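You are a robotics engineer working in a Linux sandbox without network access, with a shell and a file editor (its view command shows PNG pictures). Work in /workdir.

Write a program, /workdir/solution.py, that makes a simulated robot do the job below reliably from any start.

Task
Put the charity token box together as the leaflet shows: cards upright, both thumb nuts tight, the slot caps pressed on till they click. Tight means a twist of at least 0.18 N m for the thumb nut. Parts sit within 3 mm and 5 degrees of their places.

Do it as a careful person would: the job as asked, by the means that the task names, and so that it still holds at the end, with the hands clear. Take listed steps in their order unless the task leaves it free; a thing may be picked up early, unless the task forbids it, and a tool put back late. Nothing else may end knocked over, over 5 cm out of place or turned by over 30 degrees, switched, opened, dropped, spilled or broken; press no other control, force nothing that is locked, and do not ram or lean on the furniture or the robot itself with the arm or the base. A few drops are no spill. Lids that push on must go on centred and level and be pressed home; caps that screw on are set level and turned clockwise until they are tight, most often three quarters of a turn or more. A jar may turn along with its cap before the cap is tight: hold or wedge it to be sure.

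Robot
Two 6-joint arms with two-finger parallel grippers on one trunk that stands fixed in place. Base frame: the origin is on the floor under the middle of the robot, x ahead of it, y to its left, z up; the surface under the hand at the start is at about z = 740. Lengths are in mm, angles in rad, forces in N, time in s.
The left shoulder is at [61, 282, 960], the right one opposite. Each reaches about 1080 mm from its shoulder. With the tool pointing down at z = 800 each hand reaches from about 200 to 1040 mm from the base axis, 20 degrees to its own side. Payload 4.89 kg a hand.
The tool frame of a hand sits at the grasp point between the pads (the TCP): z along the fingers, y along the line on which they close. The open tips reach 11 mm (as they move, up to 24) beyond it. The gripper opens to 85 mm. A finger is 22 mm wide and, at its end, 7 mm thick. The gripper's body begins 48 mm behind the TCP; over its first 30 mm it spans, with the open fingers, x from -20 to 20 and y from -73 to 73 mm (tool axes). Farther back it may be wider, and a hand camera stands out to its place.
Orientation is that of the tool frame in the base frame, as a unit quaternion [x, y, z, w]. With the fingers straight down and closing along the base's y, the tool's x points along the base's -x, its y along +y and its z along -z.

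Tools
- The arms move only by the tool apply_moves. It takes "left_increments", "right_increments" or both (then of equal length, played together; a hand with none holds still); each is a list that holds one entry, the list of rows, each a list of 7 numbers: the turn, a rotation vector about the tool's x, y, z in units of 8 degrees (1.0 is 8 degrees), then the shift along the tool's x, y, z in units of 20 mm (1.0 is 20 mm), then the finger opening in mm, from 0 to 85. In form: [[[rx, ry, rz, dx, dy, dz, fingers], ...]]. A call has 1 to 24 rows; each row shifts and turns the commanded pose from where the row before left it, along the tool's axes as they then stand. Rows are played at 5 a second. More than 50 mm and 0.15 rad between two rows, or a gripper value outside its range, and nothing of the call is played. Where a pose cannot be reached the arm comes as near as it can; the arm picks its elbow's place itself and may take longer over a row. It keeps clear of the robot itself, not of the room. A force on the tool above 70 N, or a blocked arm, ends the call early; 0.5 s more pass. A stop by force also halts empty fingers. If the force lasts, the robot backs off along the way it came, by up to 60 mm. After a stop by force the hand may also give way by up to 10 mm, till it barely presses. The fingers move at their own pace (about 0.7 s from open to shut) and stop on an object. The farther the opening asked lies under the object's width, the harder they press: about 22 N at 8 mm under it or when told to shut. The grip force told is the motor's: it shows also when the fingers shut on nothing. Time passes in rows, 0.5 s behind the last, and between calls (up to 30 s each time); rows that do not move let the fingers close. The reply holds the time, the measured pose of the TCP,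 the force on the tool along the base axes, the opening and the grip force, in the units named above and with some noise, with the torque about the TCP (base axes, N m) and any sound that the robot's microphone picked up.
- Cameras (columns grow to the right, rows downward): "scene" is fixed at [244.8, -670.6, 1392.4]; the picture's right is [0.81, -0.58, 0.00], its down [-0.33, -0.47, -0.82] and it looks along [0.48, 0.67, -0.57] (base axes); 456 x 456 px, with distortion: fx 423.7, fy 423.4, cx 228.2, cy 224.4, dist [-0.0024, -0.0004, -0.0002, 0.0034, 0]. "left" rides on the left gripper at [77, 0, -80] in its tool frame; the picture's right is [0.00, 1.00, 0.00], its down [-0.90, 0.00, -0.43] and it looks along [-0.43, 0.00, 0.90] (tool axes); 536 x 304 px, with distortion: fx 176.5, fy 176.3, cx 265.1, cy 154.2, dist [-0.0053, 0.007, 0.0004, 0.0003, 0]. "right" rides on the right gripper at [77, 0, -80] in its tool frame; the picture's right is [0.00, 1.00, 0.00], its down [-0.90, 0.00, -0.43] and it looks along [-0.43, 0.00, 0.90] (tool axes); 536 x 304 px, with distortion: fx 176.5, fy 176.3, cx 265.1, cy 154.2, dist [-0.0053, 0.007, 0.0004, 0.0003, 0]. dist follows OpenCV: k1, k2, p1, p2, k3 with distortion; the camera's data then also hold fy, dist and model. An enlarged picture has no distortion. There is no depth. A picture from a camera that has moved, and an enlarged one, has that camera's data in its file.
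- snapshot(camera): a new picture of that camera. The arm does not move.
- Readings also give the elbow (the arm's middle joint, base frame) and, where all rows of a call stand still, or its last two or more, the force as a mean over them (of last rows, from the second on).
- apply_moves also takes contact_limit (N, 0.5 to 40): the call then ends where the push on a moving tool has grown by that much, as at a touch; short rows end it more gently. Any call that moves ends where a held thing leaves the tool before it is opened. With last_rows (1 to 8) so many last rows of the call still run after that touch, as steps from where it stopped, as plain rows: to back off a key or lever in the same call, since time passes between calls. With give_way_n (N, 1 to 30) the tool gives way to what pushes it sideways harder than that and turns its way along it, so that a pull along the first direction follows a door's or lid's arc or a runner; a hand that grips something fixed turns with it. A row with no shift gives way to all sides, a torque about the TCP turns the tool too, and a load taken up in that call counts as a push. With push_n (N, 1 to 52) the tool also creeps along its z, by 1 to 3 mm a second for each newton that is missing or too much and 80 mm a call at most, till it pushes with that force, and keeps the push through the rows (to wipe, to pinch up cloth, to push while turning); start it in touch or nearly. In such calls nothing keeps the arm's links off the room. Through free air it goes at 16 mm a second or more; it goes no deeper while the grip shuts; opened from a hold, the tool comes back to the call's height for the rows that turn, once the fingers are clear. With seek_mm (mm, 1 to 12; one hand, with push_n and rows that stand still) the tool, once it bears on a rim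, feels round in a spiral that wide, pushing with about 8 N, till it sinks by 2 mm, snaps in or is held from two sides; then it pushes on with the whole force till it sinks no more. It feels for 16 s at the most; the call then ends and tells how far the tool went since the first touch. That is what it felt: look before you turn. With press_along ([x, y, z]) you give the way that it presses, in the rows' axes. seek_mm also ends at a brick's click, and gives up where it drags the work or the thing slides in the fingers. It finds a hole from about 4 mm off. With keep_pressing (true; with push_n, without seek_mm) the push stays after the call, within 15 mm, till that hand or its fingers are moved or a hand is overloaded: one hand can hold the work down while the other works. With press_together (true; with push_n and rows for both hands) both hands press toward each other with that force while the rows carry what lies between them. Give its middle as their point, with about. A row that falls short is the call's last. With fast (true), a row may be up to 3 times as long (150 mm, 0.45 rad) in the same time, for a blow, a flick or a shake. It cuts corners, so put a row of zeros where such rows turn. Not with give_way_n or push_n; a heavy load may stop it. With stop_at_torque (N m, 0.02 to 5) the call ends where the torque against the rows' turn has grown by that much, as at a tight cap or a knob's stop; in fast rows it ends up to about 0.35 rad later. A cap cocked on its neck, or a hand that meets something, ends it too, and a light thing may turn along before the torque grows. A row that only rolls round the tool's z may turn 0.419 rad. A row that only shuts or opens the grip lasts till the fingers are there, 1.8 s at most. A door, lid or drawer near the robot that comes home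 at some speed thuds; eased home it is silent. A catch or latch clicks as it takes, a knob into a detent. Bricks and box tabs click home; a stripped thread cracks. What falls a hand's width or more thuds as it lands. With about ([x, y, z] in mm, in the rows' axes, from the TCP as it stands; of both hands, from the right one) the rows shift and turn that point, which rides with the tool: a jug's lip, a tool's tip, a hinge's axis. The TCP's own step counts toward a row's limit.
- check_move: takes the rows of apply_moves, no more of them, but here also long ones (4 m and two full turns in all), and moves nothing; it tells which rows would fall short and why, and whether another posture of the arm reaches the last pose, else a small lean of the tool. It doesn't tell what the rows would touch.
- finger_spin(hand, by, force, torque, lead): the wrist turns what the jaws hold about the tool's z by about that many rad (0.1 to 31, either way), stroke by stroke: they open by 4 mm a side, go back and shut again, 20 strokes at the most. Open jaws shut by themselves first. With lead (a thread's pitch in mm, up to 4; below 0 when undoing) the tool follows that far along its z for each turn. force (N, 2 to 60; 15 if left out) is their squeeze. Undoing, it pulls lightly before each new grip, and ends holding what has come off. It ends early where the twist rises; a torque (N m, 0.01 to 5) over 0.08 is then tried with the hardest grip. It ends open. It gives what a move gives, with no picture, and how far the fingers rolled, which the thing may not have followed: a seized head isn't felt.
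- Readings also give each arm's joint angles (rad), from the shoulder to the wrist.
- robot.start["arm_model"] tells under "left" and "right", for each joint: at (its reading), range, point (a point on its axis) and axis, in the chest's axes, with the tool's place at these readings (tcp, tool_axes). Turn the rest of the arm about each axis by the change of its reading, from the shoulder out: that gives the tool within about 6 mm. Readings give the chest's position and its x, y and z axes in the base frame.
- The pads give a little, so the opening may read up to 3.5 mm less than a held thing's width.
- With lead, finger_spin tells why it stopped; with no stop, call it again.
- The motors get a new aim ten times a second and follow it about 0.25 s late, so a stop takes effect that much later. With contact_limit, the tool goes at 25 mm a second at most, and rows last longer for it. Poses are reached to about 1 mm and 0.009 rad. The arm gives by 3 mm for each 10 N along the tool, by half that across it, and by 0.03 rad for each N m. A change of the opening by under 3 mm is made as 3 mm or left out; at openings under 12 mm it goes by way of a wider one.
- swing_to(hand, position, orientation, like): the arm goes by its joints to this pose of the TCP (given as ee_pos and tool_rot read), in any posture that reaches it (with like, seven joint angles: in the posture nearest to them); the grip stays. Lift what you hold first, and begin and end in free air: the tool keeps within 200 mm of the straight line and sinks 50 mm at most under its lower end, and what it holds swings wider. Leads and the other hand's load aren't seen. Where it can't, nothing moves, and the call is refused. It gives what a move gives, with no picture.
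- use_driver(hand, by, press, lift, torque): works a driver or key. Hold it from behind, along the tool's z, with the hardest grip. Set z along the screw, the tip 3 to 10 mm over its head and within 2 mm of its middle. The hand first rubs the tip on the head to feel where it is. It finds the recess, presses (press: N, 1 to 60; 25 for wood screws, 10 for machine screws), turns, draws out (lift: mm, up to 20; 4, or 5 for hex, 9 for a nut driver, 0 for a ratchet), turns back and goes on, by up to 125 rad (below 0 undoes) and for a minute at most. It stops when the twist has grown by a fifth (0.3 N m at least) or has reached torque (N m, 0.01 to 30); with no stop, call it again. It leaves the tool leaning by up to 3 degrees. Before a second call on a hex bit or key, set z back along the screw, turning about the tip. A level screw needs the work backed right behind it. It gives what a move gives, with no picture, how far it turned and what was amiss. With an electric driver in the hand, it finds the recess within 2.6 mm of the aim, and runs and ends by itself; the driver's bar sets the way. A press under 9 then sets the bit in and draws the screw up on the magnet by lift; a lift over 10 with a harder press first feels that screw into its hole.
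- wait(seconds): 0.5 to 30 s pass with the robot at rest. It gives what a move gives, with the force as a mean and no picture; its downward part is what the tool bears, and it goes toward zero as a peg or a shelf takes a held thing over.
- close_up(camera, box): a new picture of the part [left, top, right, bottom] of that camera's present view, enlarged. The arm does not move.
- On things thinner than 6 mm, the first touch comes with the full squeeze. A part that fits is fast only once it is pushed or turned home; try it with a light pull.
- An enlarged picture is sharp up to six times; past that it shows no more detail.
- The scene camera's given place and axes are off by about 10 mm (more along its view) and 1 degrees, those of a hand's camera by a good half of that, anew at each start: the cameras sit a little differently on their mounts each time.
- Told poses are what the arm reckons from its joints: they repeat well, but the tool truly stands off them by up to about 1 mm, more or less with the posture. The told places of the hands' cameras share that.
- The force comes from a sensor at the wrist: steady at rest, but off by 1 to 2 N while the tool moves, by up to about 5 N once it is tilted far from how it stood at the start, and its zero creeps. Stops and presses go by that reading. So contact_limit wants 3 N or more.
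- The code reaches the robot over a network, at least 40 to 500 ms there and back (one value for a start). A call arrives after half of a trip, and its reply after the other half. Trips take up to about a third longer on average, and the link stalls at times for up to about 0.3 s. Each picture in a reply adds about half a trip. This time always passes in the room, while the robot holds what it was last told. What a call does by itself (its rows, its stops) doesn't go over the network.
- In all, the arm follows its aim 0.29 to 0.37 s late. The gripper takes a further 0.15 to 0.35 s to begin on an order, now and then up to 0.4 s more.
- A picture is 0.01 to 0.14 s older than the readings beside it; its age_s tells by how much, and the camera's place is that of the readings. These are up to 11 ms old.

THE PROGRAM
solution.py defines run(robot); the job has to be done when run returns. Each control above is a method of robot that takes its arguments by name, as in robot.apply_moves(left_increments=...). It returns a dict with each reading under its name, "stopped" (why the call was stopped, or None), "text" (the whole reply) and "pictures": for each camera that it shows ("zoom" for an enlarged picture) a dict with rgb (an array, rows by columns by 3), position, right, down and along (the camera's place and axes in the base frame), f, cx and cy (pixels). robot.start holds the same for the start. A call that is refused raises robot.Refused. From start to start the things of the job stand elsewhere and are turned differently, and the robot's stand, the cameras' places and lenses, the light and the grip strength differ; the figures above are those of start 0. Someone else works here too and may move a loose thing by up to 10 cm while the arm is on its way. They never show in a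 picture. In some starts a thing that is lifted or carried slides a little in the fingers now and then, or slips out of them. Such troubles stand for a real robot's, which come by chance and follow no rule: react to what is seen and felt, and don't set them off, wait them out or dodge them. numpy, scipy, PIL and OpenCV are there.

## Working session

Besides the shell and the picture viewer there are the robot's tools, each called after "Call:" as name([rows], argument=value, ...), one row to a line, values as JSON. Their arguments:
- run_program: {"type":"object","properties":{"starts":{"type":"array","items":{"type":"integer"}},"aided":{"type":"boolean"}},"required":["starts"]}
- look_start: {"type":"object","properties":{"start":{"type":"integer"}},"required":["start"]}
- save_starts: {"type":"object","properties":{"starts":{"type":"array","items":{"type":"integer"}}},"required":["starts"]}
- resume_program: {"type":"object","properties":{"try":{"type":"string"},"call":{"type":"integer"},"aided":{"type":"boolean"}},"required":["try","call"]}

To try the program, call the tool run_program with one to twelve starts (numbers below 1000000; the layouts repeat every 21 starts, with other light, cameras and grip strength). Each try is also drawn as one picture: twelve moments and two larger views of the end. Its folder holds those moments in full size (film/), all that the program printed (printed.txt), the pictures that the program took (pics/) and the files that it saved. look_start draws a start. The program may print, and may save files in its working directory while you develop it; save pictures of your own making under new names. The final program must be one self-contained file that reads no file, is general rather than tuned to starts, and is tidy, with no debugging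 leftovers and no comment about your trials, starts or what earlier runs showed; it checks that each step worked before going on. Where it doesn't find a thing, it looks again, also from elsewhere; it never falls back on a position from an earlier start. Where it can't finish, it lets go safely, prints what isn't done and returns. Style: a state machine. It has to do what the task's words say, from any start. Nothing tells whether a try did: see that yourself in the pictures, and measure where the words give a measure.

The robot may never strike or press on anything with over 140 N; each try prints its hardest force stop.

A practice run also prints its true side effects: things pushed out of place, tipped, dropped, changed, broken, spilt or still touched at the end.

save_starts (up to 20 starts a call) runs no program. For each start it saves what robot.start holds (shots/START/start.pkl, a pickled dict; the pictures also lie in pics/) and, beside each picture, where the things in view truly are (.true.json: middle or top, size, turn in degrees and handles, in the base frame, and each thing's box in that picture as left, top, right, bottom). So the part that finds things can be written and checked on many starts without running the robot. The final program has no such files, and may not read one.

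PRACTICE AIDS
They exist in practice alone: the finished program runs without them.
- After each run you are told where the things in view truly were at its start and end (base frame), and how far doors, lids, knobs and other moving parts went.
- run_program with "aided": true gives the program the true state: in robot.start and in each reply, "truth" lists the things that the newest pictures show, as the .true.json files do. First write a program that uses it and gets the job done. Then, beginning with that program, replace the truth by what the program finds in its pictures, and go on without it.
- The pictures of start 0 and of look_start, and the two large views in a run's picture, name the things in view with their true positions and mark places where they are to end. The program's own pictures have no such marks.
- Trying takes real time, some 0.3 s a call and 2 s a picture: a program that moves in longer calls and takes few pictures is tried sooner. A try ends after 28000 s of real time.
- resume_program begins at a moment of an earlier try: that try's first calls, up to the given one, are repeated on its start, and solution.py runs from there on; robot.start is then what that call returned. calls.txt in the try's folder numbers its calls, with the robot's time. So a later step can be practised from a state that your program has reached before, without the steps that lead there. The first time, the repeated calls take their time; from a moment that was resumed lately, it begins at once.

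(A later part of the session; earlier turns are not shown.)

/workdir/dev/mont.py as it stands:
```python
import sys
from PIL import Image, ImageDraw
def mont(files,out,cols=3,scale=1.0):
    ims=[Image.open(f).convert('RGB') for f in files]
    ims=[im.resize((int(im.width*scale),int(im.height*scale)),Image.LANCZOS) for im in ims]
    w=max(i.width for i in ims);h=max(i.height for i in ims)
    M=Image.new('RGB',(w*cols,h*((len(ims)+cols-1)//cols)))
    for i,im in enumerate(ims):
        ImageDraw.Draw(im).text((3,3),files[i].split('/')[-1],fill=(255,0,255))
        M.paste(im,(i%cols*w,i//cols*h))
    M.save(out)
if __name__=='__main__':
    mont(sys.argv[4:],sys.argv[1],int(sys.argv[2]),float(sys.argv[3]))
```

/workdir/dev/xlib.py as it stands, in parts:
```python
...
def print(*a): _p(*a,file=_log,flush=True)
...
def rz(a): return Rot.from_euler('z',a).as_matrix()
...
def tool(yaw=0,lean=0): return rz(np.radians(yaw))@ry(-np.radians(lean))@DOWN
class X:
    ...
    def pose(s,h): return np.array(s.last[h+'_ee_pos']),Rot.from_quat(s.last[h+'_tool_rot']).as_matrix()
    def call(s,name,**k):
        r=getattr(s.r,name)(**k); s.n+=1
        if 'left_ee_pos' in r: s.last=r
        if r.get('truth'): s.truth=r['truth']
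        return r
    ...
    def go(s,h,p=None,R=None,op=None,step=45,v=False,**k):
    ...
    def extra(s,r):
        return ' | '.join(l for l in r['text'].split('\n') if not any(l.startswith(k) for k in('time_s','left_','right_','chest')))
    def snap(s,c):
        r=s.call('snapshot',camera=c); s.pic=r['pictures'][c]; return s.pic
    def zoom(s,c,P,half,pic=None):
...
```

```bash
cd /workdir; D=$(ls -d runs/* | tail -1); grep -vE " zoom " $D/log.txt | sed -e 's/left joints allow a turn about the tool.s z of: \[[^]]*\]//; s/right joints allow a turn about the tool.s z of: \[[^]]*\]//; s/the force on the tool changed by as much as was asked; the commanded pose now lies on the row.s line, as far along as the tool got/TOUCH/' | grep -E "grip|TRUTH|TOUCH|^ " -B1 | grep -v '^--' | cut -c1-260
```

```text
7 go right [ 917. -275.  799.] err [0.3 0.4 0. ] [-0.23  0.01 -0.34] op 23.5 F [0.3, 0.0, 0.1] stop None t 10.8
grip 4.0 17.3 [0.1, -0.5, 0.2] 
9 go right [ 917. -275.  840.] err [-0.4 -0.6 -0.3] [0.35 0.09 0.23] op 4.0 F [0.4, -0.3, -0.4] stop None t 13.8
    
13 go right [ 747.21 -101.76  832.  ] err [-0.41 -0.04  1.  ] [0.16 0.   0.29] op 4.0 F [0.1, -0.2, -0.2] stop None t 20.7
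16 go right [ 747.21 -101.76  807.  ] err [-0.01 -0.64  4.7 ] [-0.    0.16 -0.2 ] op 4.0 F [0.3, -0.4, 0.8] stop stopped in row 7 (right hand): TOUCH t 23.4
     | stopped in row 7 (right hand): TOUCH
grip 20.0 0.1 [-0.1, -0.3, 0.1] 
18 go right [ 747.21 -101.76  950.  ] err [-0.01  0.66 -0.1 ] [-0.    0.16 -0.2 ] op 20.0 F [0.3, -0.6, -0.3] stop None t 26.4
TRUTH [('red cause card', [67.2, -44.2, 27.0], 90.0, 0), ('token box base', [-0.3, -0.5, 53.0], -89.0, 0)]
24 go right [ 912. -317.  799.] err [-0.6  0.2 -0.3] [-0.21  0.24  0.35] op 24.0 F [0.0, 0.1, 0.1] stop None t 34.5
grip 4.0 17.3 [0.0, 0.3, 0.3] 
26 go right [ 912. -317.  840.] err [-0.2 -0.1  0. ] [-0.1   0.24 -0.22] op 4.0 F [-0.2, 0.0, -0.2] stop None t 37.4
    
30 go right [745.79  34.24 832.  ] err [0.41 0.06 0.1 ] [ 0.08 -0.08 -0.2 ] op 4.0 F [0.2, -0.4, 0.2] stop None t 44.2
33 go right [745.79  34.24 807.  ] err [0.01 0.26 4.5 ] [0.16 0.   0.29] op 4.0 F [0.2, 0.2, 0.5] stop stopped in row 7 (right hand): TOUCH t 47.0
     | stopped in row 7 (right hand): TOUCH
grip 20.0 0.1 [0.2, -0.1, 0.2] 
35 go right [745.79  34.24 950.  ] err [0.51 0.56 0.1 ] [ 0.08  0.24 -0.2 ] op 20.0 F [-0.3, -0.3, -0.4] stop None t 49.9
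TRUTH [('blue cause card', [-66.8, -44.8, 27.0], -89.0, 0), ('token box base', [-0.3, -0.5, 53.0], -89.0, 0)]
41 go right [ 907. -359.  799.] err [ 0.   0.  -0.2] [ 0.22 -0.13 -0.11] op 24.0 F [-0.1, 0.0, 0.7] stop None t 57.4
grip 4.0 17.0 [0.1, 0.0, 0.3] 
43 go right [ 907. -359.  840.] err [ 0.2 -0.1  0.8] [-0.46  0.03 -0.11] op 4.0 F [0.1, -0.3, 0.0] stop None t 60.3
    
47 go right [746.5  -33.76 832.  ] err [0.4  0.26 0.5 ] [-0.41  0.08  0.05] op 4.0 F [0.0, -0.1, 0.0] stop None t 67.2
50 go right [746.5  -33.76 807.  ] err [-0.1   0.06  4.8 ] [ 0.16  0.   -0.44] op 4.0 F [0.3, -0.7, 1.6] stop stopped in row 7 (right hand): TOUCH t 69.9
     | stopped in row 7 (right hand): TOUCH
grip 20.0 0.1 [-0.2, -0.6, 0.4] 
52 go right [746.5  -33.76 950.  ] err [-0.4  -0.04  0.1 ] [-0.    0.16  0.05] op 20.0 F [0.0, -0.3, -0.3] stop None t 72.8
TRUTH [('yellow cause card', [-0.8, -44.5, 27.0], 90.0, 0), ('token box base', [-0.3, -0.5, 53.0], -89.0, 0)]
59 go left [648.  85. 838.] err [-0.2 -0.4  0. ] [0. 0. 0.] op 75.2 F [-0.2, 0.6, 0.2] stop None t 84.9
grip 49.9 18.2 [0.1, 0.4, 0.1] 
67 go left [ 809.21 -101.11  851.  ] err [0.69 0.11 4.7 ] [ 0.24  0.08 -0.28] op 49.9 F [0.9, 0.1, 6.1] stop None t 96.0
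    
grip 62.0 0.1 [-0.3, 0.4, 0.0] 
69 go left [ 809.21 -101.11  954.  ] err [ -0.81   0.81 -79.5 ] [ 0.08 -0.08 -0.28] op 62.0 F [-0.1, 0.1, 0.0] stop None t 98.8
TRUTH [('token tube', [67.9, 18.8, 53.0], 161.0, 0), ('token tube', [-300.3, -98.4, 35.0], -135.0, 0), ('token tube', [-269.2, 9.3, 35.0], -161.0, 0), ('token box base', [-0.3, -0.5, 53.0], -89.0, 0)]
75 go left [689. 266. 838.] err [-0.1 -0.2  0. ] [ 0.11 -0.34 -0.11] op 75.2 F [-0.4, 0.2, -0.2] stop None t 107.0
grip 49.9 18.9 [0.0, 0.1, 0.1] 
80 go left [808.5  -33.11 876.  ] err [ 0.5   0.01 -0.8 ] [0.16 0.33 0.05] op 49.9 F [0.1, 0.7, -0.8] stop None t 115.3
83 go left [808.5  -33.11 851.  ] err [ 0.1  -0.29  4.9 ] [-0.08 -0.41 -0.03] op 49.9 F [-0.2, 0.1, -0.5] stop stopped in row 7 (left hand): TOUCH t 118.1
     | stopped in row 7 (left hand): TOUCH
grip 62.5 0.0 [-0.2, 0.1, -0.3] 
85 go left [808.5  -33.11 954.  ] err [-0.4   0.51 -0.3 ] [0.08 0.24 0.05] op 62.5 F [0.2, -0.2, -0.7] stop None t 121.2
TRUTH [('token tube', [67.9, 18.8, 53.0], 161.0, 0), ('token tube', [-0.1, 18.5, 53.0], 135.0, 0), ('token tube', [-269.2, 9.3, 35.0], -161.0, 0), ('token box base', [-0.3, -0.5, 53.0], -89.0, 0)]
91 go left [797. 236. 838.] err [0.4 0.  0.3] [-0.46  0.    0.34] op 75.2 F [0.2, 0.3, -0.5] stop None t 129.1
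grip 49.9 18.8 [0.0, 0.2, 0.2] 
96 go left [807.79  34.88 876.  ] err [-0.49 -0.88 -0.4 ] [0.16 0.   0.05] op 49.9 F [0.2, 0.1, -0.9] stop None t 137.6
99 go left [807.79  34.88 851.  ] err [0.41 0.62 5.4 ] [0.16 0.   0.05] op 49.9 F [0.1, 0.1, -0.2] stop stopped in row 7 (left hand): TOUCH t 140.3
     | stopped in row 7 (left hand): TOUCH
grip 62.0 0.1 [-0.1, 0.5, -0.3] 
101 go left [807.79  34.88 954.  ] err [ 0.11  0.42 -0.3 ] [-0.49  0.16 -0.44] op 62.0 F [-0.1, 0.3, -0.4] stop None t 143.0
TRUTH [('token tube', [67.9, 18.8, 53.0], 161.0, 0), ('token tube', [-0.1, 18.5, 53.0], 135.0, 0), ('token tube', [-68.1, 18.2, 53.0], 109.0, 0), ('token box base', [-0.3, -0.5, 53.0], -89.0, 0)]
106 go left [918.  73. 761.] err [-0.1  0.2  0.8] [ 0.09 -0.07  0.17] op 80.1 F [0.3, 0.0, 0.1] stop None t 149.7
grip 60.7 21.4 [0.7, -0.4, 0.4] 
110 go left [903.  73. 920.] err [  3.1   0.4 -50.9] [-0.05 -0.41  0.24] op 60.7 F [0.2, 0.7, -2.3] stop None t 153.9
TRUTH [('top plate', [-105.1, 116.6, 97.0], -81.0, 0), ('token box base', [-0.3, -0.5, 53.0], -89.0, 0)]
114 go left [808.5  -33.11 906.5 ] err [ 0.4   0.01 -0.4 ] [-0.08  0.08  0.21] op 60.7 F [0.2, 0.5, -1.9] stop None t 157.6
TRUTH [('top plate', [-0.1, 18.5, 134.0], -89.0, 0), ('token box base', [-0.3, -0.5, 53.0], -89.0, 0)]
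117 go left [808.5  -33.11 873.5 ] err [0.1  0.31 4.3 ] [0.08 0.08 0.21] op 60.7 F [0.4, 0.1, 0.0] stop stopped in row 9 (left hand): TOUCH t 160.8
     | stopped in row 9 (left hand): TOUCH
grip 75.7 0.0 [0.1, 0.4, -0.1] 
119 go left [808.5  -33.11 956.5 ] err [-0.7  -0.19 -0.8 ] [ 0.    0.   -0.28] op 75.7 F [0.3, 0.2, -0.6] stop None t 163.2
TRUTH [('top plate', [-0.1, 18.5, 106.0], -89.0, 0), ('token box base', [-0.3, -0.5, 53.0], -89.0, 0)]
```

```bash
cd /workdir; cat > dev/x5.py <<'E'
def run(robot):
    x=X(robot); x.r.start['pictures']={'left':dict(f=176.5,cx=265.1,cy=154.2,rgb=np.zeros((304,536,3)))}; x.r.start['pictures']['right']=x.r.start['pictures']['left']
    B=np.array([790.5,-33.3,757.5]); by=-89.4; RB=rz(np.radians(by))
    at=lambda a,b,z: B+RB@[a,b,z]
    home={'left':[550,420,1000],'right':[550,-420,1000]}
    def fine(h,p,R,**k):
        x.go(h,p,R,**k); x.go(h,p,R,**k)
    def grip(h,op):
        x.open[h]=op; r=x.call('apply_moves',**{h+'_increments':[[[0,0,0,0,0,0,op]]]}); print('grip',r[h+'_opening'],r[h+'_grip_force'],r[h+'_force'],x.extra(r))
    def tr(n):
        x.snap('scene'); print('TRUTH',[(t['name'],(RB.T@(np.array(t['centre'])-B)).round(1).tolist(),t['yaw'],t['tilt'],{k:v for k,v in t.items() if k not in('name','centre','yaw','tilt','size','foot_top_z')}) for t in x.truth if n in t['name'] or 'base' in t['name']])
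    def show(h,r): print('SPIN',r['time_s'],r[h+'_ee_pos'],r[h+'_tool_rot'],r[h+'_opening'],r[h+'_force'],r[h+'_torque'],x.extra(r),[k for k in r if not k.startswith(('left','right','chest'))])
    for h,c,sx in(('right',[911,-476,748],135),('left',[668,-41,748],-135)):
        R=tool(0); c=np.array(c)
        x.go(h,[c[0],c[1],930],R,op=50); fine(h,[c[0],c[1],810],R); x.zoom(h,c,30); x.go(h,[c[0],c[1],769],R,contact_limit=6); grip(h,15)
        x.go(h,[c[0],c[1],950],R); p=at(sx,18,121.5+29)
        x.go(h,p+[0,0,42],R); fine(h,p+[0,0,12],R); x.snap(h); x.zoom(h,p-[0,0,20],30)
        x.go(h,p-[0,0,10],R,step=2,contact_limit=5,v=True); tr('nut')
        for i in range(4):
            r=x.call('finger_spin',hand=h,by=25,force=15,torque=0.25,lead=1.0); show(h,r); tr('nut')
            if 'twist' in x.extra(r) and i>0: break
        x.open[h]=45; x.go(h,p+[0,0,40]); x.zoom(h,p-[0,0,20],30); x.go(h,home[h],tool())
    h='right'
    for c,yaw,sx in(([821,-431,749],7,68),([655,-358,749],-92,0)):
        R=tool(yaw); c=np.array(c)
        x.go(h,[c[0],c[1],930],R,op=80); fine(h,[c[0],c[1],810],R); x.zoom(h,c,45); x.go(h,[c[0],c[1],768],R,contact_limit=6); grip(h,45)
        x.go(h,[c[0],c[1],940],R); p=at(sx,18,110.5+28); R=tool(by)
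        x.go(h,p+[0,0,42],R); fine(h,p+[0,0,12],R); x.snap(h); x.zoom(h,p-[0,0,20],45)
        x.go(h,p-[0,0,15],R,step=2,contact_limit=6,v=True); tr('cap')
        x.go(h,p-[0,0,25],R,step=2,contact_limit=30,v=True); tr('cap')
        grip(h,70); x.go(h,p+[0,0,40]); x.zoom(h,p-[0,0,20],45); tr('cap')
E
cat dev/xlib.py dev/x5.py > solution.py
cat > dev/lg.sh <<'E'
D=${2:-$(ls -d /workdir/runs/* | tail -1)}; grep -vE " zoom " $D/log.txt | sed -e 's/[a-z]* joints allow a turn about the tool.s z of: \[[^]]*\]//; s/the force on the tool changed by as much as was asked; the commanded pose now lies on the row.s line, as far along as the tool got/TOUCH/' | grep -E "$1" | cut -c1-700
E
```

```text
(no output)
```

Call:
resume_program(try="009_start4", call=122, aided=true)

```text
start 4: the program ran to its end; ended at 618 s after 86 calls; force stops 0; side effects: none; picture: runs/010_start4/film.png
truly, at the start (base frame, mm): token tube middle [648.0, 85.0, 791.0], turned -109.0 degrees; token tube middle [689.0, 266.0, 791.0], turned -135.0 degrees; token tube middle [797.0, 236.0, 791.0], turned -161.0 degrees; top plate middle [918.0, 73.0, 746.0], turned -81.0 degrees; blue cause card middle [912.0, -317.0, 770.0], turned -7.0 degrees; yellow cause card middle [907.0, -359.0, 770.0], turned -7.0 degrees; red cause card middle [917.0, -275.0, 770.0], turned -7.0 degrees; thumb nut middle [911.0, -476.0, 748.0], turned -30.0 degrees; thumb nut middle [668.0, -41.0, 748.0], turned -98.0 degrees; blue slot cap middle [815.0, -324.0, 749.0], turned -75.0 degrees; yellow slot cap middle [655.0, -358.0, 749.0], turned -92.0 degrees; red slot cap middle [821.0, -431.0, 749.0], turned 7.0 degrees; card rack middle [912.0, -317.0, 748.0], turned -97.0 degrees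; token box base middle [790.0, -33.0, 809.0], turned -89.0 degrees
truly, at the end (base frame, mm): token tube middle [810.0, -101.0, 809.0], turned 161.0 degrees; token tube middle [808.0, -34.0, 809.0], turned 135.0 degrees; token tube middle [808.0, 35.0, 809.0], turned 109.0 degrees; top plate middle [809.0, -33.0, 862.0], turned -89.0 degrees; blue cause card middle [745.0, 33.0, 783.0], turned -89.0 degrees; yellow cause card middle [746.0, -33.0, 783.0], turned 90.0 degrees; red cause card middle [746.0, -101.0, 783.0], turned 90.0 degrees; thumb nut middle [809.0, -168.0, 876.0], turned -51.0 degrees; thumb nut middle [806.0, 102.0, 876.0], turned 82.0 degrees; blue slot cap middle [815.0, -324.0, 749.0], turned -75.0 degrees; yellow slot cap middle [809.0, -33.0, 873.0], turned -89.0 degrees; red slot cap middle [809.0, -101.0, 873.0], turned -89.0 degrees; token box base middle [790.0, -33.0, 809.0], turned -89.0 degrees; card rack middle [912.0, -317.0, 748.0], turned -97.0 degrees; token box leaflet middle [1157.0, 11.0, 873.0], turned -85.0 degrees
```

```bash
cd /workdir; sh dev/lg.sh "grip|TRUTH|TOUCH|SPIN|^ "; D=$(ls -d runs/* | tail -1); python3 dev/mont.py view/a.png 4 0.9 $(ls $D/pics/*.png | grep -v scene | tail -16)
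```

```text
grip 27.3 20.3 [-0.3, -0.1, 0.0] 
13 go right [ 809.91 -168.1   898.  ] err [-0.31 -0.3   4.3 ] [-0.34  0.34  0.23] op 27.3 F [0.0, -0.3, 0.6] stop stopped in row 11 (right hand): TOUCH t 184.8
     | stopped in row 11 (right hand): TOUCH
TRUTH [('thumb nut', [134.9, 18.1, 124.5], -31.0, 0, {}), ('thumb nut', [6.4, -122.6, -9.5], -98.0, 0, {}), ('token box base', [-0.3, -0.5, 51.5], -89.0, 0, {})]
SPIN 250.7 [810.2, -168.5, 900.4] [0.94, 0.341, 0.004, -0.003] 41.1 [-0.3, 0.0, -0.3] [-0.01, -0.04, 0.0] fingers rolled: 18.151 | strokes: 7 ['stopped', 'text', 'time_s', 'fingers rolled', 'strokes', 'truth', 'pictures']
TRUTH [('thumb nut', [134.9, 18.1, 122.5], 4.0, 0, {}), ('thumb nut', [6.4, -122.6, -9.5], -98.0, 0, {}), ('token box base', [-0.3, -0.5, 51.5], -89.0, 0, {})]
SPIN 314.6 [809.5, -168.3, 899.0] [0.939, 0.343, 0.009, 0.005] 41.1 [-0.8, 0.0, -0.3] [0.01, -0.13, 0.0] fingers rolled: 15.708 | strokes: 6 ['stopped', 'text', 'time_s', 'fingers rolled', 'strokes', 'truth', 'pictures']
TRUTH [('thumb nut', [134.9, 18.1, 119.5], -176.0, 0, {}), ('thumb nut', [6.4, -122.6, -9.5], -98.0, 0, {}), ('token box base', [-0.3, -0.5, 51.5], -89.0, 0, {})]
SPIN 360.4 [809.5, -168.0, 898.6] [0.717, -0.697, 0.008, -0.004] 41.1 [-1.0, -0.5, 0.1] [0.07, -0.13, -0.01] fingers rolled: 4.206 | strokes: 5 | stopped: the twist at the wrist rose to the torque asked for ['stopped', 'text', 'time_s', 'fingers rolled', 'strokes', 'truth', 'pictures']
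TRUTH [('thumb nut', [134.9, 18.1, 118.5], -51.0, 0, {}), ('thumb nut', [6.4, -122.6, -9.5], -98.0, 0, {}), ('token box base', [-0.3, -0.5, 51.5], -89.0, 0, {})]
grip 27.5 20.1 [0.4, 0.6, -0.9] 
36 go left [807.09 101.88 898.  ] err [-0.29  0.22  8.3 ] [ 0.46 -0.23  0.11] op 27.5 F [-0.1, 0.3, -0.5] stop stopped in row 10 (left hand): TOUCH t 385.1
     | stopped in row 10 (left hand): TOUCH
TRUTH [('thumb nut', [134.9, 18.1, 118.5], -51.0, 0, {}), ('thumb nut', [-135.1, 17.9, 128.5], -97.0, 1, {}), ('token box base', [-0.3, -0.5, 51.5], -89.0, 0, {})]
SPIN 450.8 [806.2, 102.1, 904.0] [0.985, 0.172, 0.003, 0.007] 41.6 [0.5, 0.1, -0.4] [-0.01, 0.07, 0.02] fingers rolled: 18.5 | strokes: 7 ['stopped', 'text', 'time_s', 'fingers rolled', 'strokes', 'truth', 'pictures']
TRUTH [('thumb nut', [134.9, 18.1, 118.5], -51.0, 0, {}), ('thumb nut', [-135.1, 16.9, 122.5], -81.0, 0, {}), ('token box base', [-0.3, -0.5, 51.5], -89.0, 0, {})]
SPIN 515.6 [806.5, 102.0, 901.0] [0.985, 0.173, -0.001, 0.005] 41.1 [0.3, 0.1, -0.4] [0.01, 0.05, 0.01] fingers rolled: 15.708 | strokes: 6 ['stopped', 'text', 'time_s', 'fingers rolled', 'strokes', 'truth', 'pictures']
TRUTH [('thumb nut', [134.9, 17.1, 118.5], -51.0, 0, {}), ('thumb nut', [-135.1, 16.9, 119.5], 94.0, 0, {}), ('token box base', [-0.3, -0.5, 51.5], -89.0, 0, {})]
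SPIN 562.4 [806.3, 102.0, 900.1] [-0.079, 0.997, -0.005, 0.001] 41.1 [0.3, 0.4, -0.3] [-0.05, 0.08, 0.0] fingers rolled: 6.301 | strokes: 5 | stopped: the twist at the wrist rose to the torque asked for ['stopped', 'text', 'time_s', 'fingers rolled', 'strokes', 'truth', 'pictures']
TRUTH [('thumb nut', [134.9, 17.1, 118.5], -51.0, 0, {}), ('thumb nut', [-135.1, 16.9, 118.5], 82.0, 0, {}), ('token box base', [-0.3, -0.5, 51.5], -89.0, 0, {})]
grip 56.8 21.0 [-0.3, -0.8, -0.1] 
59 go right [ 809.21 -101.11  881.  ] err [ 0.59 -0.39 11.1 ] [-0.24 -0.08 -0.2 ] op 56.8 F [-0.8, -0.8, 0.6] stop stopped in row 12 (right hand): TOUCH t 585.3
     | stopped in row 12 (right hand): TOUCH
TRUTH [('red slot cap', [67.9, 17.8, 115.5], -89.0, 0, {}), ('token box base', [-0.3, -0.5, 51.5], -89.0, 0, {})]
61 go right [ 809.21 -101.11  871.  ] err [ 0.89 -0.09 17.2 ] [-0.08 -0.08 -0.2 ] op 56.8 F [-1.4, -1.1, 2.5] stop stopped in row 11 (right hand): TOUCH t 588.7
     | stopped in row 11 (right hand): TOUCH
TRUTH [('red slot cap', [67.9, 18.8, 115.5], -89.0, 0, {}), ('token box base', [-0.3, -0.5, 51.5], -89.0, 0, {})]
grip 70.8 0.1 [-0.4, -1.0, -0.7] 
TRUTH [('red slot cap', [67.9, 17.8, 115.5], -89.0, 0, {}), ('token box base', [-0.3, -0.5, 51.5], -89.0, 0, {})]
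grip 56.8 20.6 [-0.6, -0.9, 0.0] 
79 go right [808.5  -33.11 881.  ] err [ 0.1   0.21 10.2 ] [-0.16 -0.    0.05] op 56.8 F [0.1, -0.8, 0.9] stop stopped in row 12 (right hand): TOUCH t 611.5
     | stopped in row 12 (right hand): TOUCH
TRUTH [('blue slot cap', [290.9, 21.5, -8.5], -75.0, 0, {}), ('yellow slot cap', [-0.1, 17.5, 115.5], -89.0, 0, {}), ('red slot cap', [67.9, 17.8, 115.5], -89.0, 0, {}), ('token box base', [-0.3, -0.5, 51.5], -89.0, 0, {})]
    
TRUTH [('blue slot cap', [290.9, 21.5, -8.5], -75.0, 0, {}), ('yellow slot cap', [-0.1, 17.5, 115.5], -89.0, 0, {}), ('red slot cap', [67.9, 17.8, 115.5], -89.0, 0, {}), ('token box base', [-0.3, -0.5, 51.5], -89.0, 0, {})]
grip 70.8 0.0 [-0.8, -1.0, -0.6] 
TRUTH [('blue slot cap', [290.9, 21.5, -8.5], -75.0, 0, {}), ('yellow slot cap', [-0.1, 18.5, 115.5], -89.0, 0, {}), ('red slot cap', [67.9, 17.8, 115.5], -89.0, 0, {}), ('token box base', [-0.3, -0.5, 51.5], -89.0, 0, {})]
```

View /workdir/view/a.png

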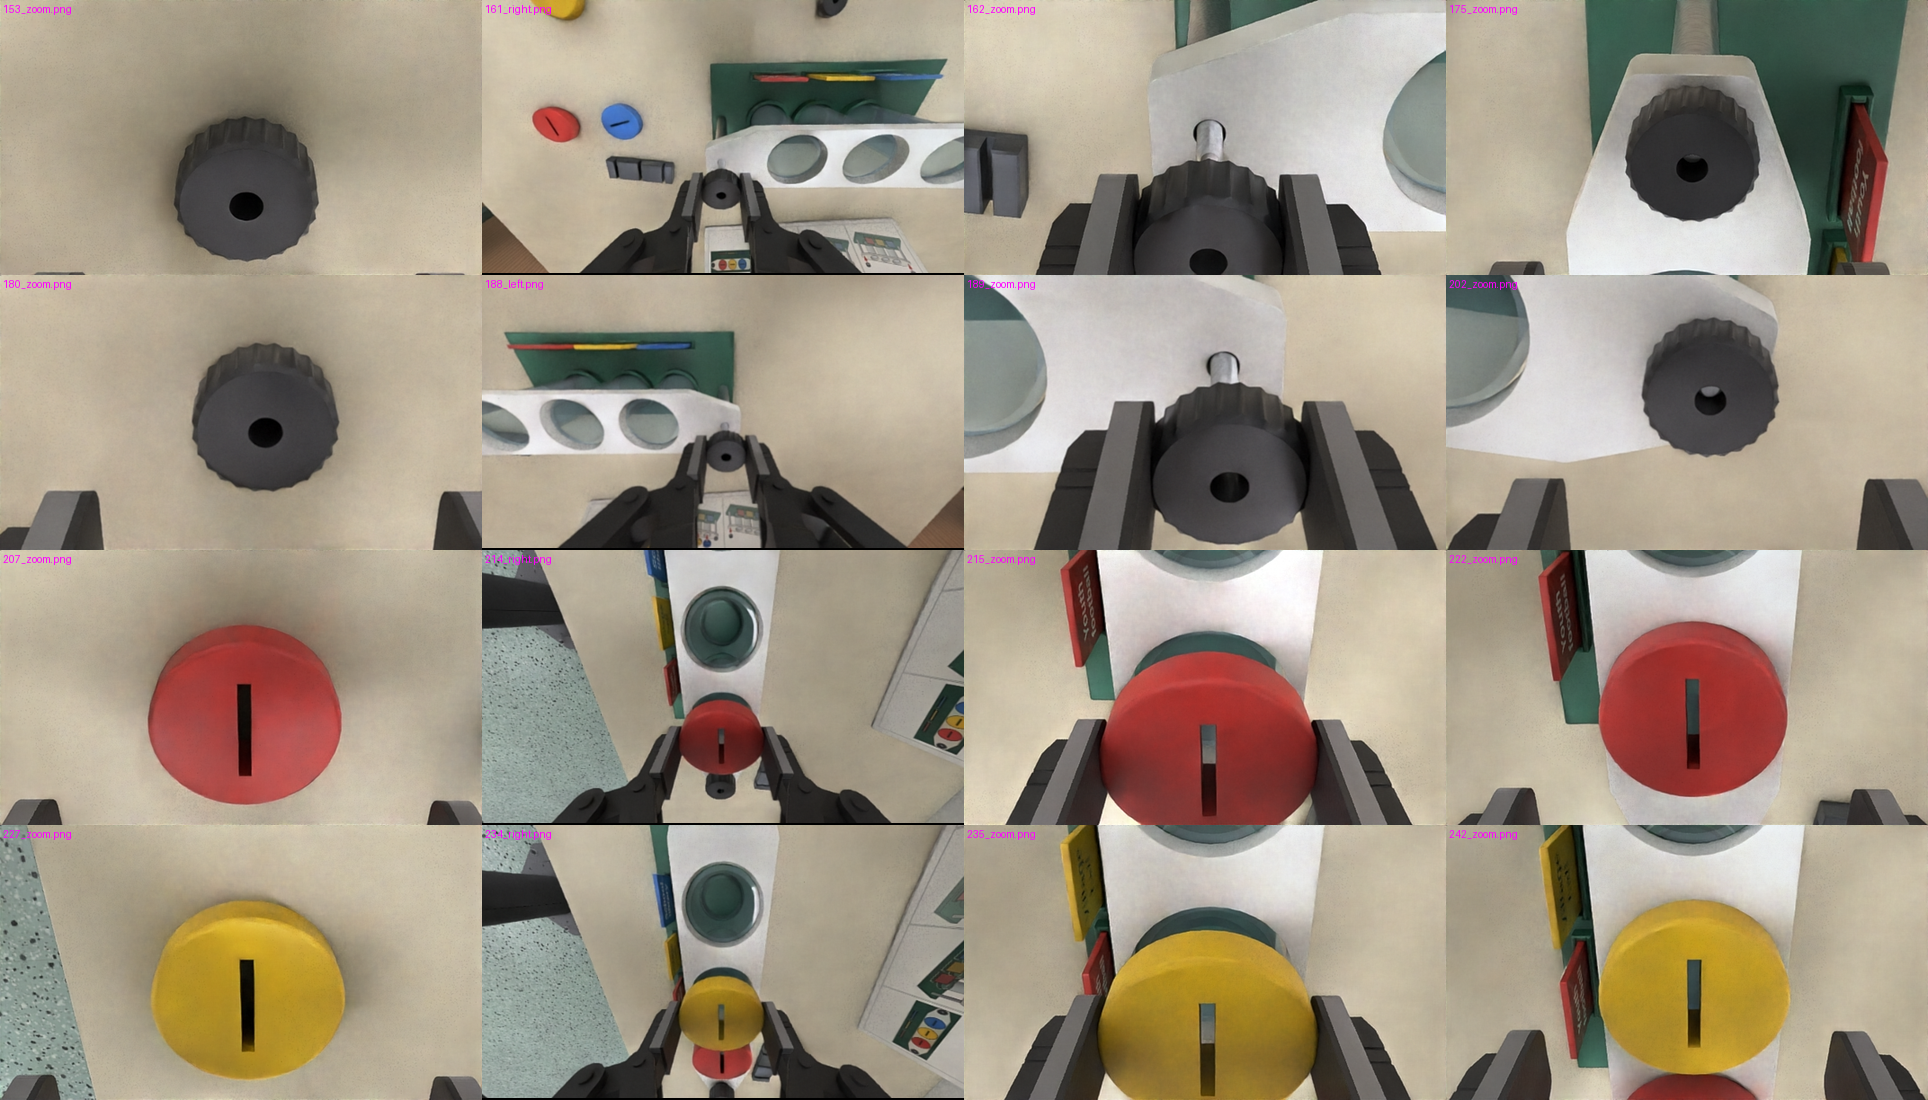

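```bash
cd /workdir; python3 - <<'E'
s=open('dev/x5.py').read()
s=s[:s.index("    for h,c,sx in(('right',[911")]+'''
    h='right'; R=tool(by)
    grip(h,0)
    p=at(0,18,125+24)
    fine(h,p+[0,0,5],R); x.go(h,p-[0,0,5],R,step=2,contact_limit=4,v=True); tr('cap')
    for i in range(14):
        r=x.call('apply_moves',right_increments=[[[0,0,0,0,0,.05,0]]]); print('P',r['right_ee_pos'],r['right_force'],x.extra(r),[k for k in r if not k.startswith(('left','right','chest'))])
    tr('cap'); x.go(h,p+[0,0,15],R)
    p=at(68,18,125+24)
    fine(h,p+[0,0,5],R); x.go(h,p-[0,0,5],R,step=2,contact_limit=4,v=True); tr('cap')
    r=x.call('apply_moves',right_increments=[[[0,0,0,0,0,0,0]]*5],push_n=45); print('P',r['right_ee_pos'],r['right_force'],r['time_s'],x.extra(r),[k for k in r if not k.startswith(('left','right','chest'))])
    tr('cap'); x.go(h,p+[0,0,35],R); grip(h,85); x.zoom(h,p-[0,0,20],45); x.snap(h)
'''
open('dev/x6.py','w').write(s)
E
cat dev/xlib.py dev/x6.py > solution.py; tail -1 runs/010_start4/calls.txt
```

```text
208 618.4 s snapshot
```

Call:
resume_program(try="010_start4", call=208, aided=true)

```text
start 4: the program ran to its end; ended at 649 s after 31 calls; force stops 0; side effects: none; picture: runs/011_start4/film.png
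truly, at the start (base frame, mm): token tube middle [648.0, 85.0, 791.0], turned -109.0 degrees; token tube middle [689.0, 266.0, 791.0], turned -135.0 degrees; token tube middle [797.0, 236.0, 791.0], turned -161.0 degrees; top plate middle [918.0, 73.0, 746.0], turned -81.0 degrees; blue cause card middle [912.0, -317.0, 770.0], turned -7.0 degrees; yellow cause card middle [907.0, -359.0, 770.0], turned -7.0 degrees; red cause card middle [917.0, -275.0, 770.0], turned -7.0 degrees; thumb nut middle [911.0, -476.0, 748.0], turned -30.0 degrees; thumb nut middle [668.0, -41.0, 748.0], turned -98.0 degrees; blue slot cap middle [815.0, -324.0, 749.0], turned -75.0 degrees; yellow slot cap middle [655.0, -358.0, 749.0], turned -92.0 degrees; red slot cap middle [821.0, -431.0, 749.0], turned 7.0 degrees; card rack middle [912.0, -317.0, 748.0], turned -97.0 degrees; token box base middle [790.0, -33.0, 809.0], turned -89.0 degrees
truly, at the end (base frame, mm): token tube middle [810.0, -101.0, 809.0], turned 161.0 degrees; token tube middle [809.0, -34.0, 809.0], turned 135.0 degrees; token tube middle [808.0, 35.0, 809.0], turned 109.0 degrees; top plate middle [809.0, -33.0, 862.0], turned -89.0 degrees; blue cause card middle [745.0, 33.0, 783.0], turned -89.0 degrees; yellow cause card middle [746.0, -33.0, 783.0], turned 90.0 degrees; red cause card middle [746.0, -101.0, 783.0], turned 90.0 degrees; thumb nut middle [810.0, -168.0, 876.0], turned -51.0 degrees; thumb nut middle [807.0, 102.0, 876.0], turned 82.0 degrees; blue slot cap middle [815.0, -324.0, 749.0], turned -75.0 degrees; yellow slot cap middle [809.0, -33.0, 872.0], turned -89.0 degrees; red slot cap middle [809.0, -101.0, 872.0], turned -89.0 degrees; token box base middle [790.0, -33.0,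 809.0], turned -89.0 degrees; card rack middle [912.0, -317.0, 748.0], turned -97.0 degrees; token box leaflet middle [1157.0, 11.0, 873.0], turned -85.0 degrees
```

```bash
cd /workdir; sh dev/lg.sh "grip|TRUTH|TOUCH|^P|^ "| sed "s/\['stopped', 'text', 'time_s', //"
```

```text
grip 0.0 16.7 [-0.5, -1.1, -1.1] 
4 go right [808.5  -33.11 901.5 ] err [-0.1   0.01  5.2 ] [ 0.16 -0.16  0.05] op 0.0 F [-0.6, -1.1, 0.3] stop stopped in row 5 (right hand): TOUCH t 624.0
     | stopped in row 5 (right hand): TOUCH
TRUTH [('blue slot cap', [290.9, 21.5, -8.5], -75.0, 0, {}), ('yellow slot cap', [-0.1, 18.5, 115.5], -89.0, 0, {}), ('red slot cap', [67.9, 17.8, 115.5], -89.0, 0, {}), ('token box base', [-0.3, -0.5, 51.5], -89.0, 0, {})]
P [808.4, -33.1, 906.6] [-0.6, -1.1, 2.0]  'truth', 'pictures']
P [808.3, -33.1, 906.6] [-0.7, -1.2, 4.0]  'truth', 'pictures']
P [808.4, -33.1, 906.5] [-1.2, -1.4, 5.7]  'truth', 'pictures']
P [808.5, -33.1, 906.5] [-1.4, -1.6, 7.2]  'truth', 'pictures']
P [808.5, -33.1, 906.5] [-1.8, -1.9, 9.4]  'truth', 'pictures']
P [808.6, -33.2, 906.5] [-2.2, -2.0, 10.8]  'truth', 'pictures']
P [808.6, -33.2, 906.4] [-2.8, -2.3, 12.7]  'truth', 'pictures']
P [808.6, -33.2, 906.4] [-2.7, -2.4, 14.5]  'truth', 'pictures']
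P [808.7, -33.2, 906.4] [-3.3, -2.3, 16.1]  'truth', 'pictures']
P [808.7, -33.2, 906.3] [-3.8, -2.6, 18.0]  'truth', 'pictures']
P [808.7, -33.2, 906.3] [-3.9, -2.7, 19.6]  'truth', 'pictures']
P [808.7, -33.2, 906.3] [-4.6, -2.8, 21.3]  'truth', 'pictures']
P [808.7, -33.2, 906.2] [-5.0, -3.3, 23.1]  'truth', 'pictures']
P [808.3, -33.4, 905.6] [-6.2, -3.8, 23.5]  | heard: snap 'heard', 'truth', 'pictures']
TRUTH [('blue slot cap', [290.9, 21.5, -8.5], -75.0, 0, {}), ('yellow slot cap', [-0.1, 18.5, 114.5], -89.0, 0, {}), ('red slot cap', [67.9, 17.8, 115.5], -89.0, 0, {}), ('token box base', [-0.3, -0.5, 51.5], -89.0, 0, {})]
24 go right [ 809.21 -101.11  901.5 ] err [ 0.29 -0.49  5.3 ] [-0.16 -0.    0.29] op 0.0 F [-0.6, -1.2, 0.4] stop stopped in row 5 (right hand): TOUCH t 643.9
     | stopped in row 5 (right hand): TOUCH
TRUTH [('blue slot cap', [290.9, 21.5, -8.5], -75.0, 0, {}), ('yellow slot cap', [-0.1, 18.5, 114.5], -89.0, 0, {}), ('red slot cap', [67.9, 17.8, 115.5], -89.0, 0, {}), ('token box base', [-0.3, -0.5, 51.5], -89.0, 0, {})]
P [809.7, -102.2, 905.2] [-9.4, -4.1, 43.0] 645.8  | heard: snap 'heard', 'truth', 'pictures']
TRUTH [('blue slot cap', [290.9, 21.5, -8.5], -75.0, 0, {}), ('yellow slot cap', [-0.1, 18.5, 114.5], -89.0, 0, {}), ('red slot cap', [67.9, 17.8, 114.5], -89.0, 0, {}), ('token box base', [-0.3, -0.5, 51.5], -89.0, 0, {})]
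grip 85.1 0.0 [-0.4, -0.6, -0.6] 
```

```bash
cd /workdir; python3 dev/mont.py view/a.png 4 0.9 $(ls runs/009_start4/pics/*.png | grep -v scene | grep -v /000_ | sed -n '1,6p;10,21p;22,30p' | tail -20)
```

```text
(no output)
```

View /workdir/view/a.png

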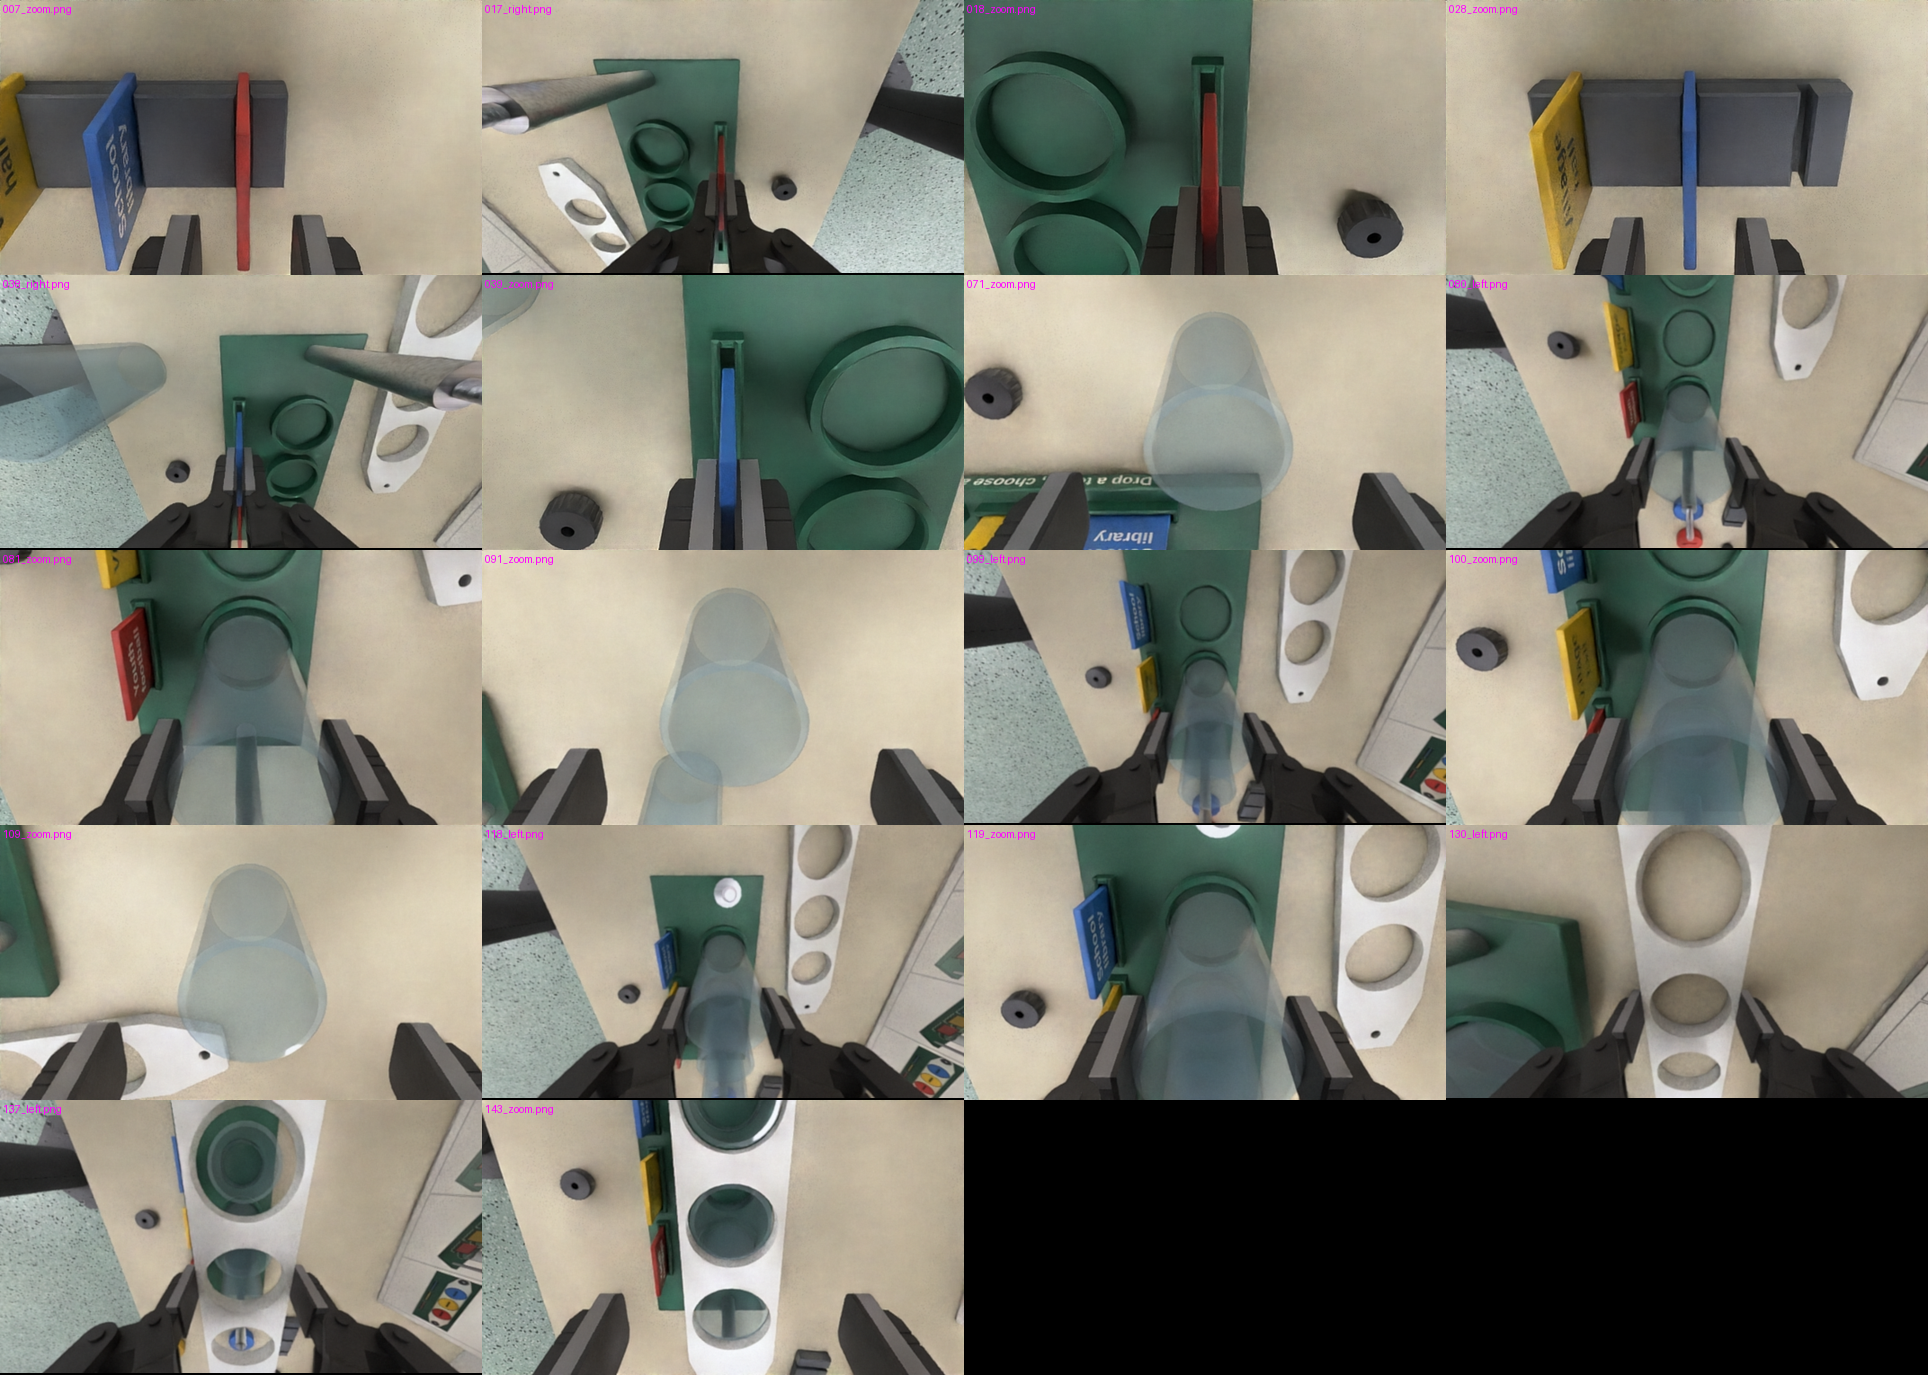

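```bash
cd /workdir; python3 - <<'E'
s=open('dev/x5.py').read()
s=s[:s.index("    for h,c,sx in(('right',[911")]+'''
    h='right'; R=tool(40)
    grip(h,45)
    p=at(135,18,110.5+29)
    x.go(h,p+[0,0,30],R); fine(h,p,R); grip(h,0); tr('nut')
    for i in range(24):
        r=x.call('apply_moves',right_increments=[[[0,0,.25,0,0,0,0]]]); r=x.call('wait',seconds=.5)
        q=x.pose(h)[1]; print('P',round(np.degrees(np.arctan2(-q[1,0],-q[0,0])),1),r['right_force'],r['right_torque'],r['right_grip_force'],r.get('heard'))
        if i%6==5: tr('nut')
    grip(h,45); tr('nut')
    for t in(.3,.4,.6):
        r=x.call('finger_spin',hand=h,by=3,force=15,torque=t,lead=1.0); show(h,r); tr('nut')
'''
open('dev/x6.py','w').write(s)
E
cat dev/xlib.py dev/x6.py > solution.py
```

```text
(no output)
```

Call:
resume_program(try="010_start4", call=208, aided=true)

```text
start 4: the program ran to its end; ended at 731 s after 66 calls; force stops 0; side effects: none; picture: runs/012_start4/film.png
truly, at the start (base frame, mm): token tube middle [648.0, 85.0, 791.0], turned -109.0 degrees; token tube middle [689.0, 266.0, 791.0], turned -135.0 degrees; token tube middle [797.0, 236.0, 791.0], turned -161.0 degrees; top plate middle [918.0, 73.0, 746.0], turned -81.0 degrees; blue cause card middle [912.0, -317.0, 770.0], turned -7.0 degrees; yellow cause card middle [907.0, -359.0, 770.0], turned -7.0 degrees; red cause card middle [917.0, -275.0, 770.0], turned -7.0 degrees; thumb nut middle [911.0, -476.0, 748.0], turned -30.0 degrees; thumb nut middle [668.0, -41.0, 748.0], turned -98.0 degrees; blue slot cap middle [815.0, -324.0, 749.0], turned -75.0 degrees; yellow slot cap middle [655.0, -358.0, 749.0], turned -92.0 degrees; red slot cap middle [821.0, -431.0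, 749.0], turned 7.0 degrees; card rack middle [912.0, -317.0, 748.0], turned -97.0 degrees; token box base middle [790.0, -33.0, 809.0], turned -89.0 degrees
truly, at the end (base frame, mm): token tube middle [810.0, -101.0, 809.0], turned 161.0 degrees; token tube middle [808.0, -34.0, 809.0], turned 135.0 degrees; token tube middle [808.0, 35.0, 809.0], turned 109.0 degrees; top plate middle [809.0, -33.0, 862.0], turned -89.0 degrees; blue cause card middle [745.0, 33.0, 783.0], turned -89.0 degrees; yellow cause card middle [746.0, -33.0, 783.0], turned 90.0 degrees; red cause card middle [746.0, -101.0, 783.0], turned 90.0 degrees; thumb nut middle [809.0, -168.0, 876.0], turned -55.0 degrees; thumb nut middle [807.0, 102.0, 876.0], turned 82.0 degrees; blue slot cap middle [815.0, -324.0, 749.0], turned -75.0 degrees; yellow slot cap middle [809.0, -33.0, 873.0], turned -89.0 degrees; red slot cap middle [809.0, -101.0, 873.0], turned -89.0 degrees; token box base middle [790.0, -33.0, 809.0], turned -89.0 degrees; card rack middle [912.0, -317.0, 748.0], turned -97.0 degrees; token box leaflet middle [1157.0, 11.0, 873.0], turned -85.0 degrees
```

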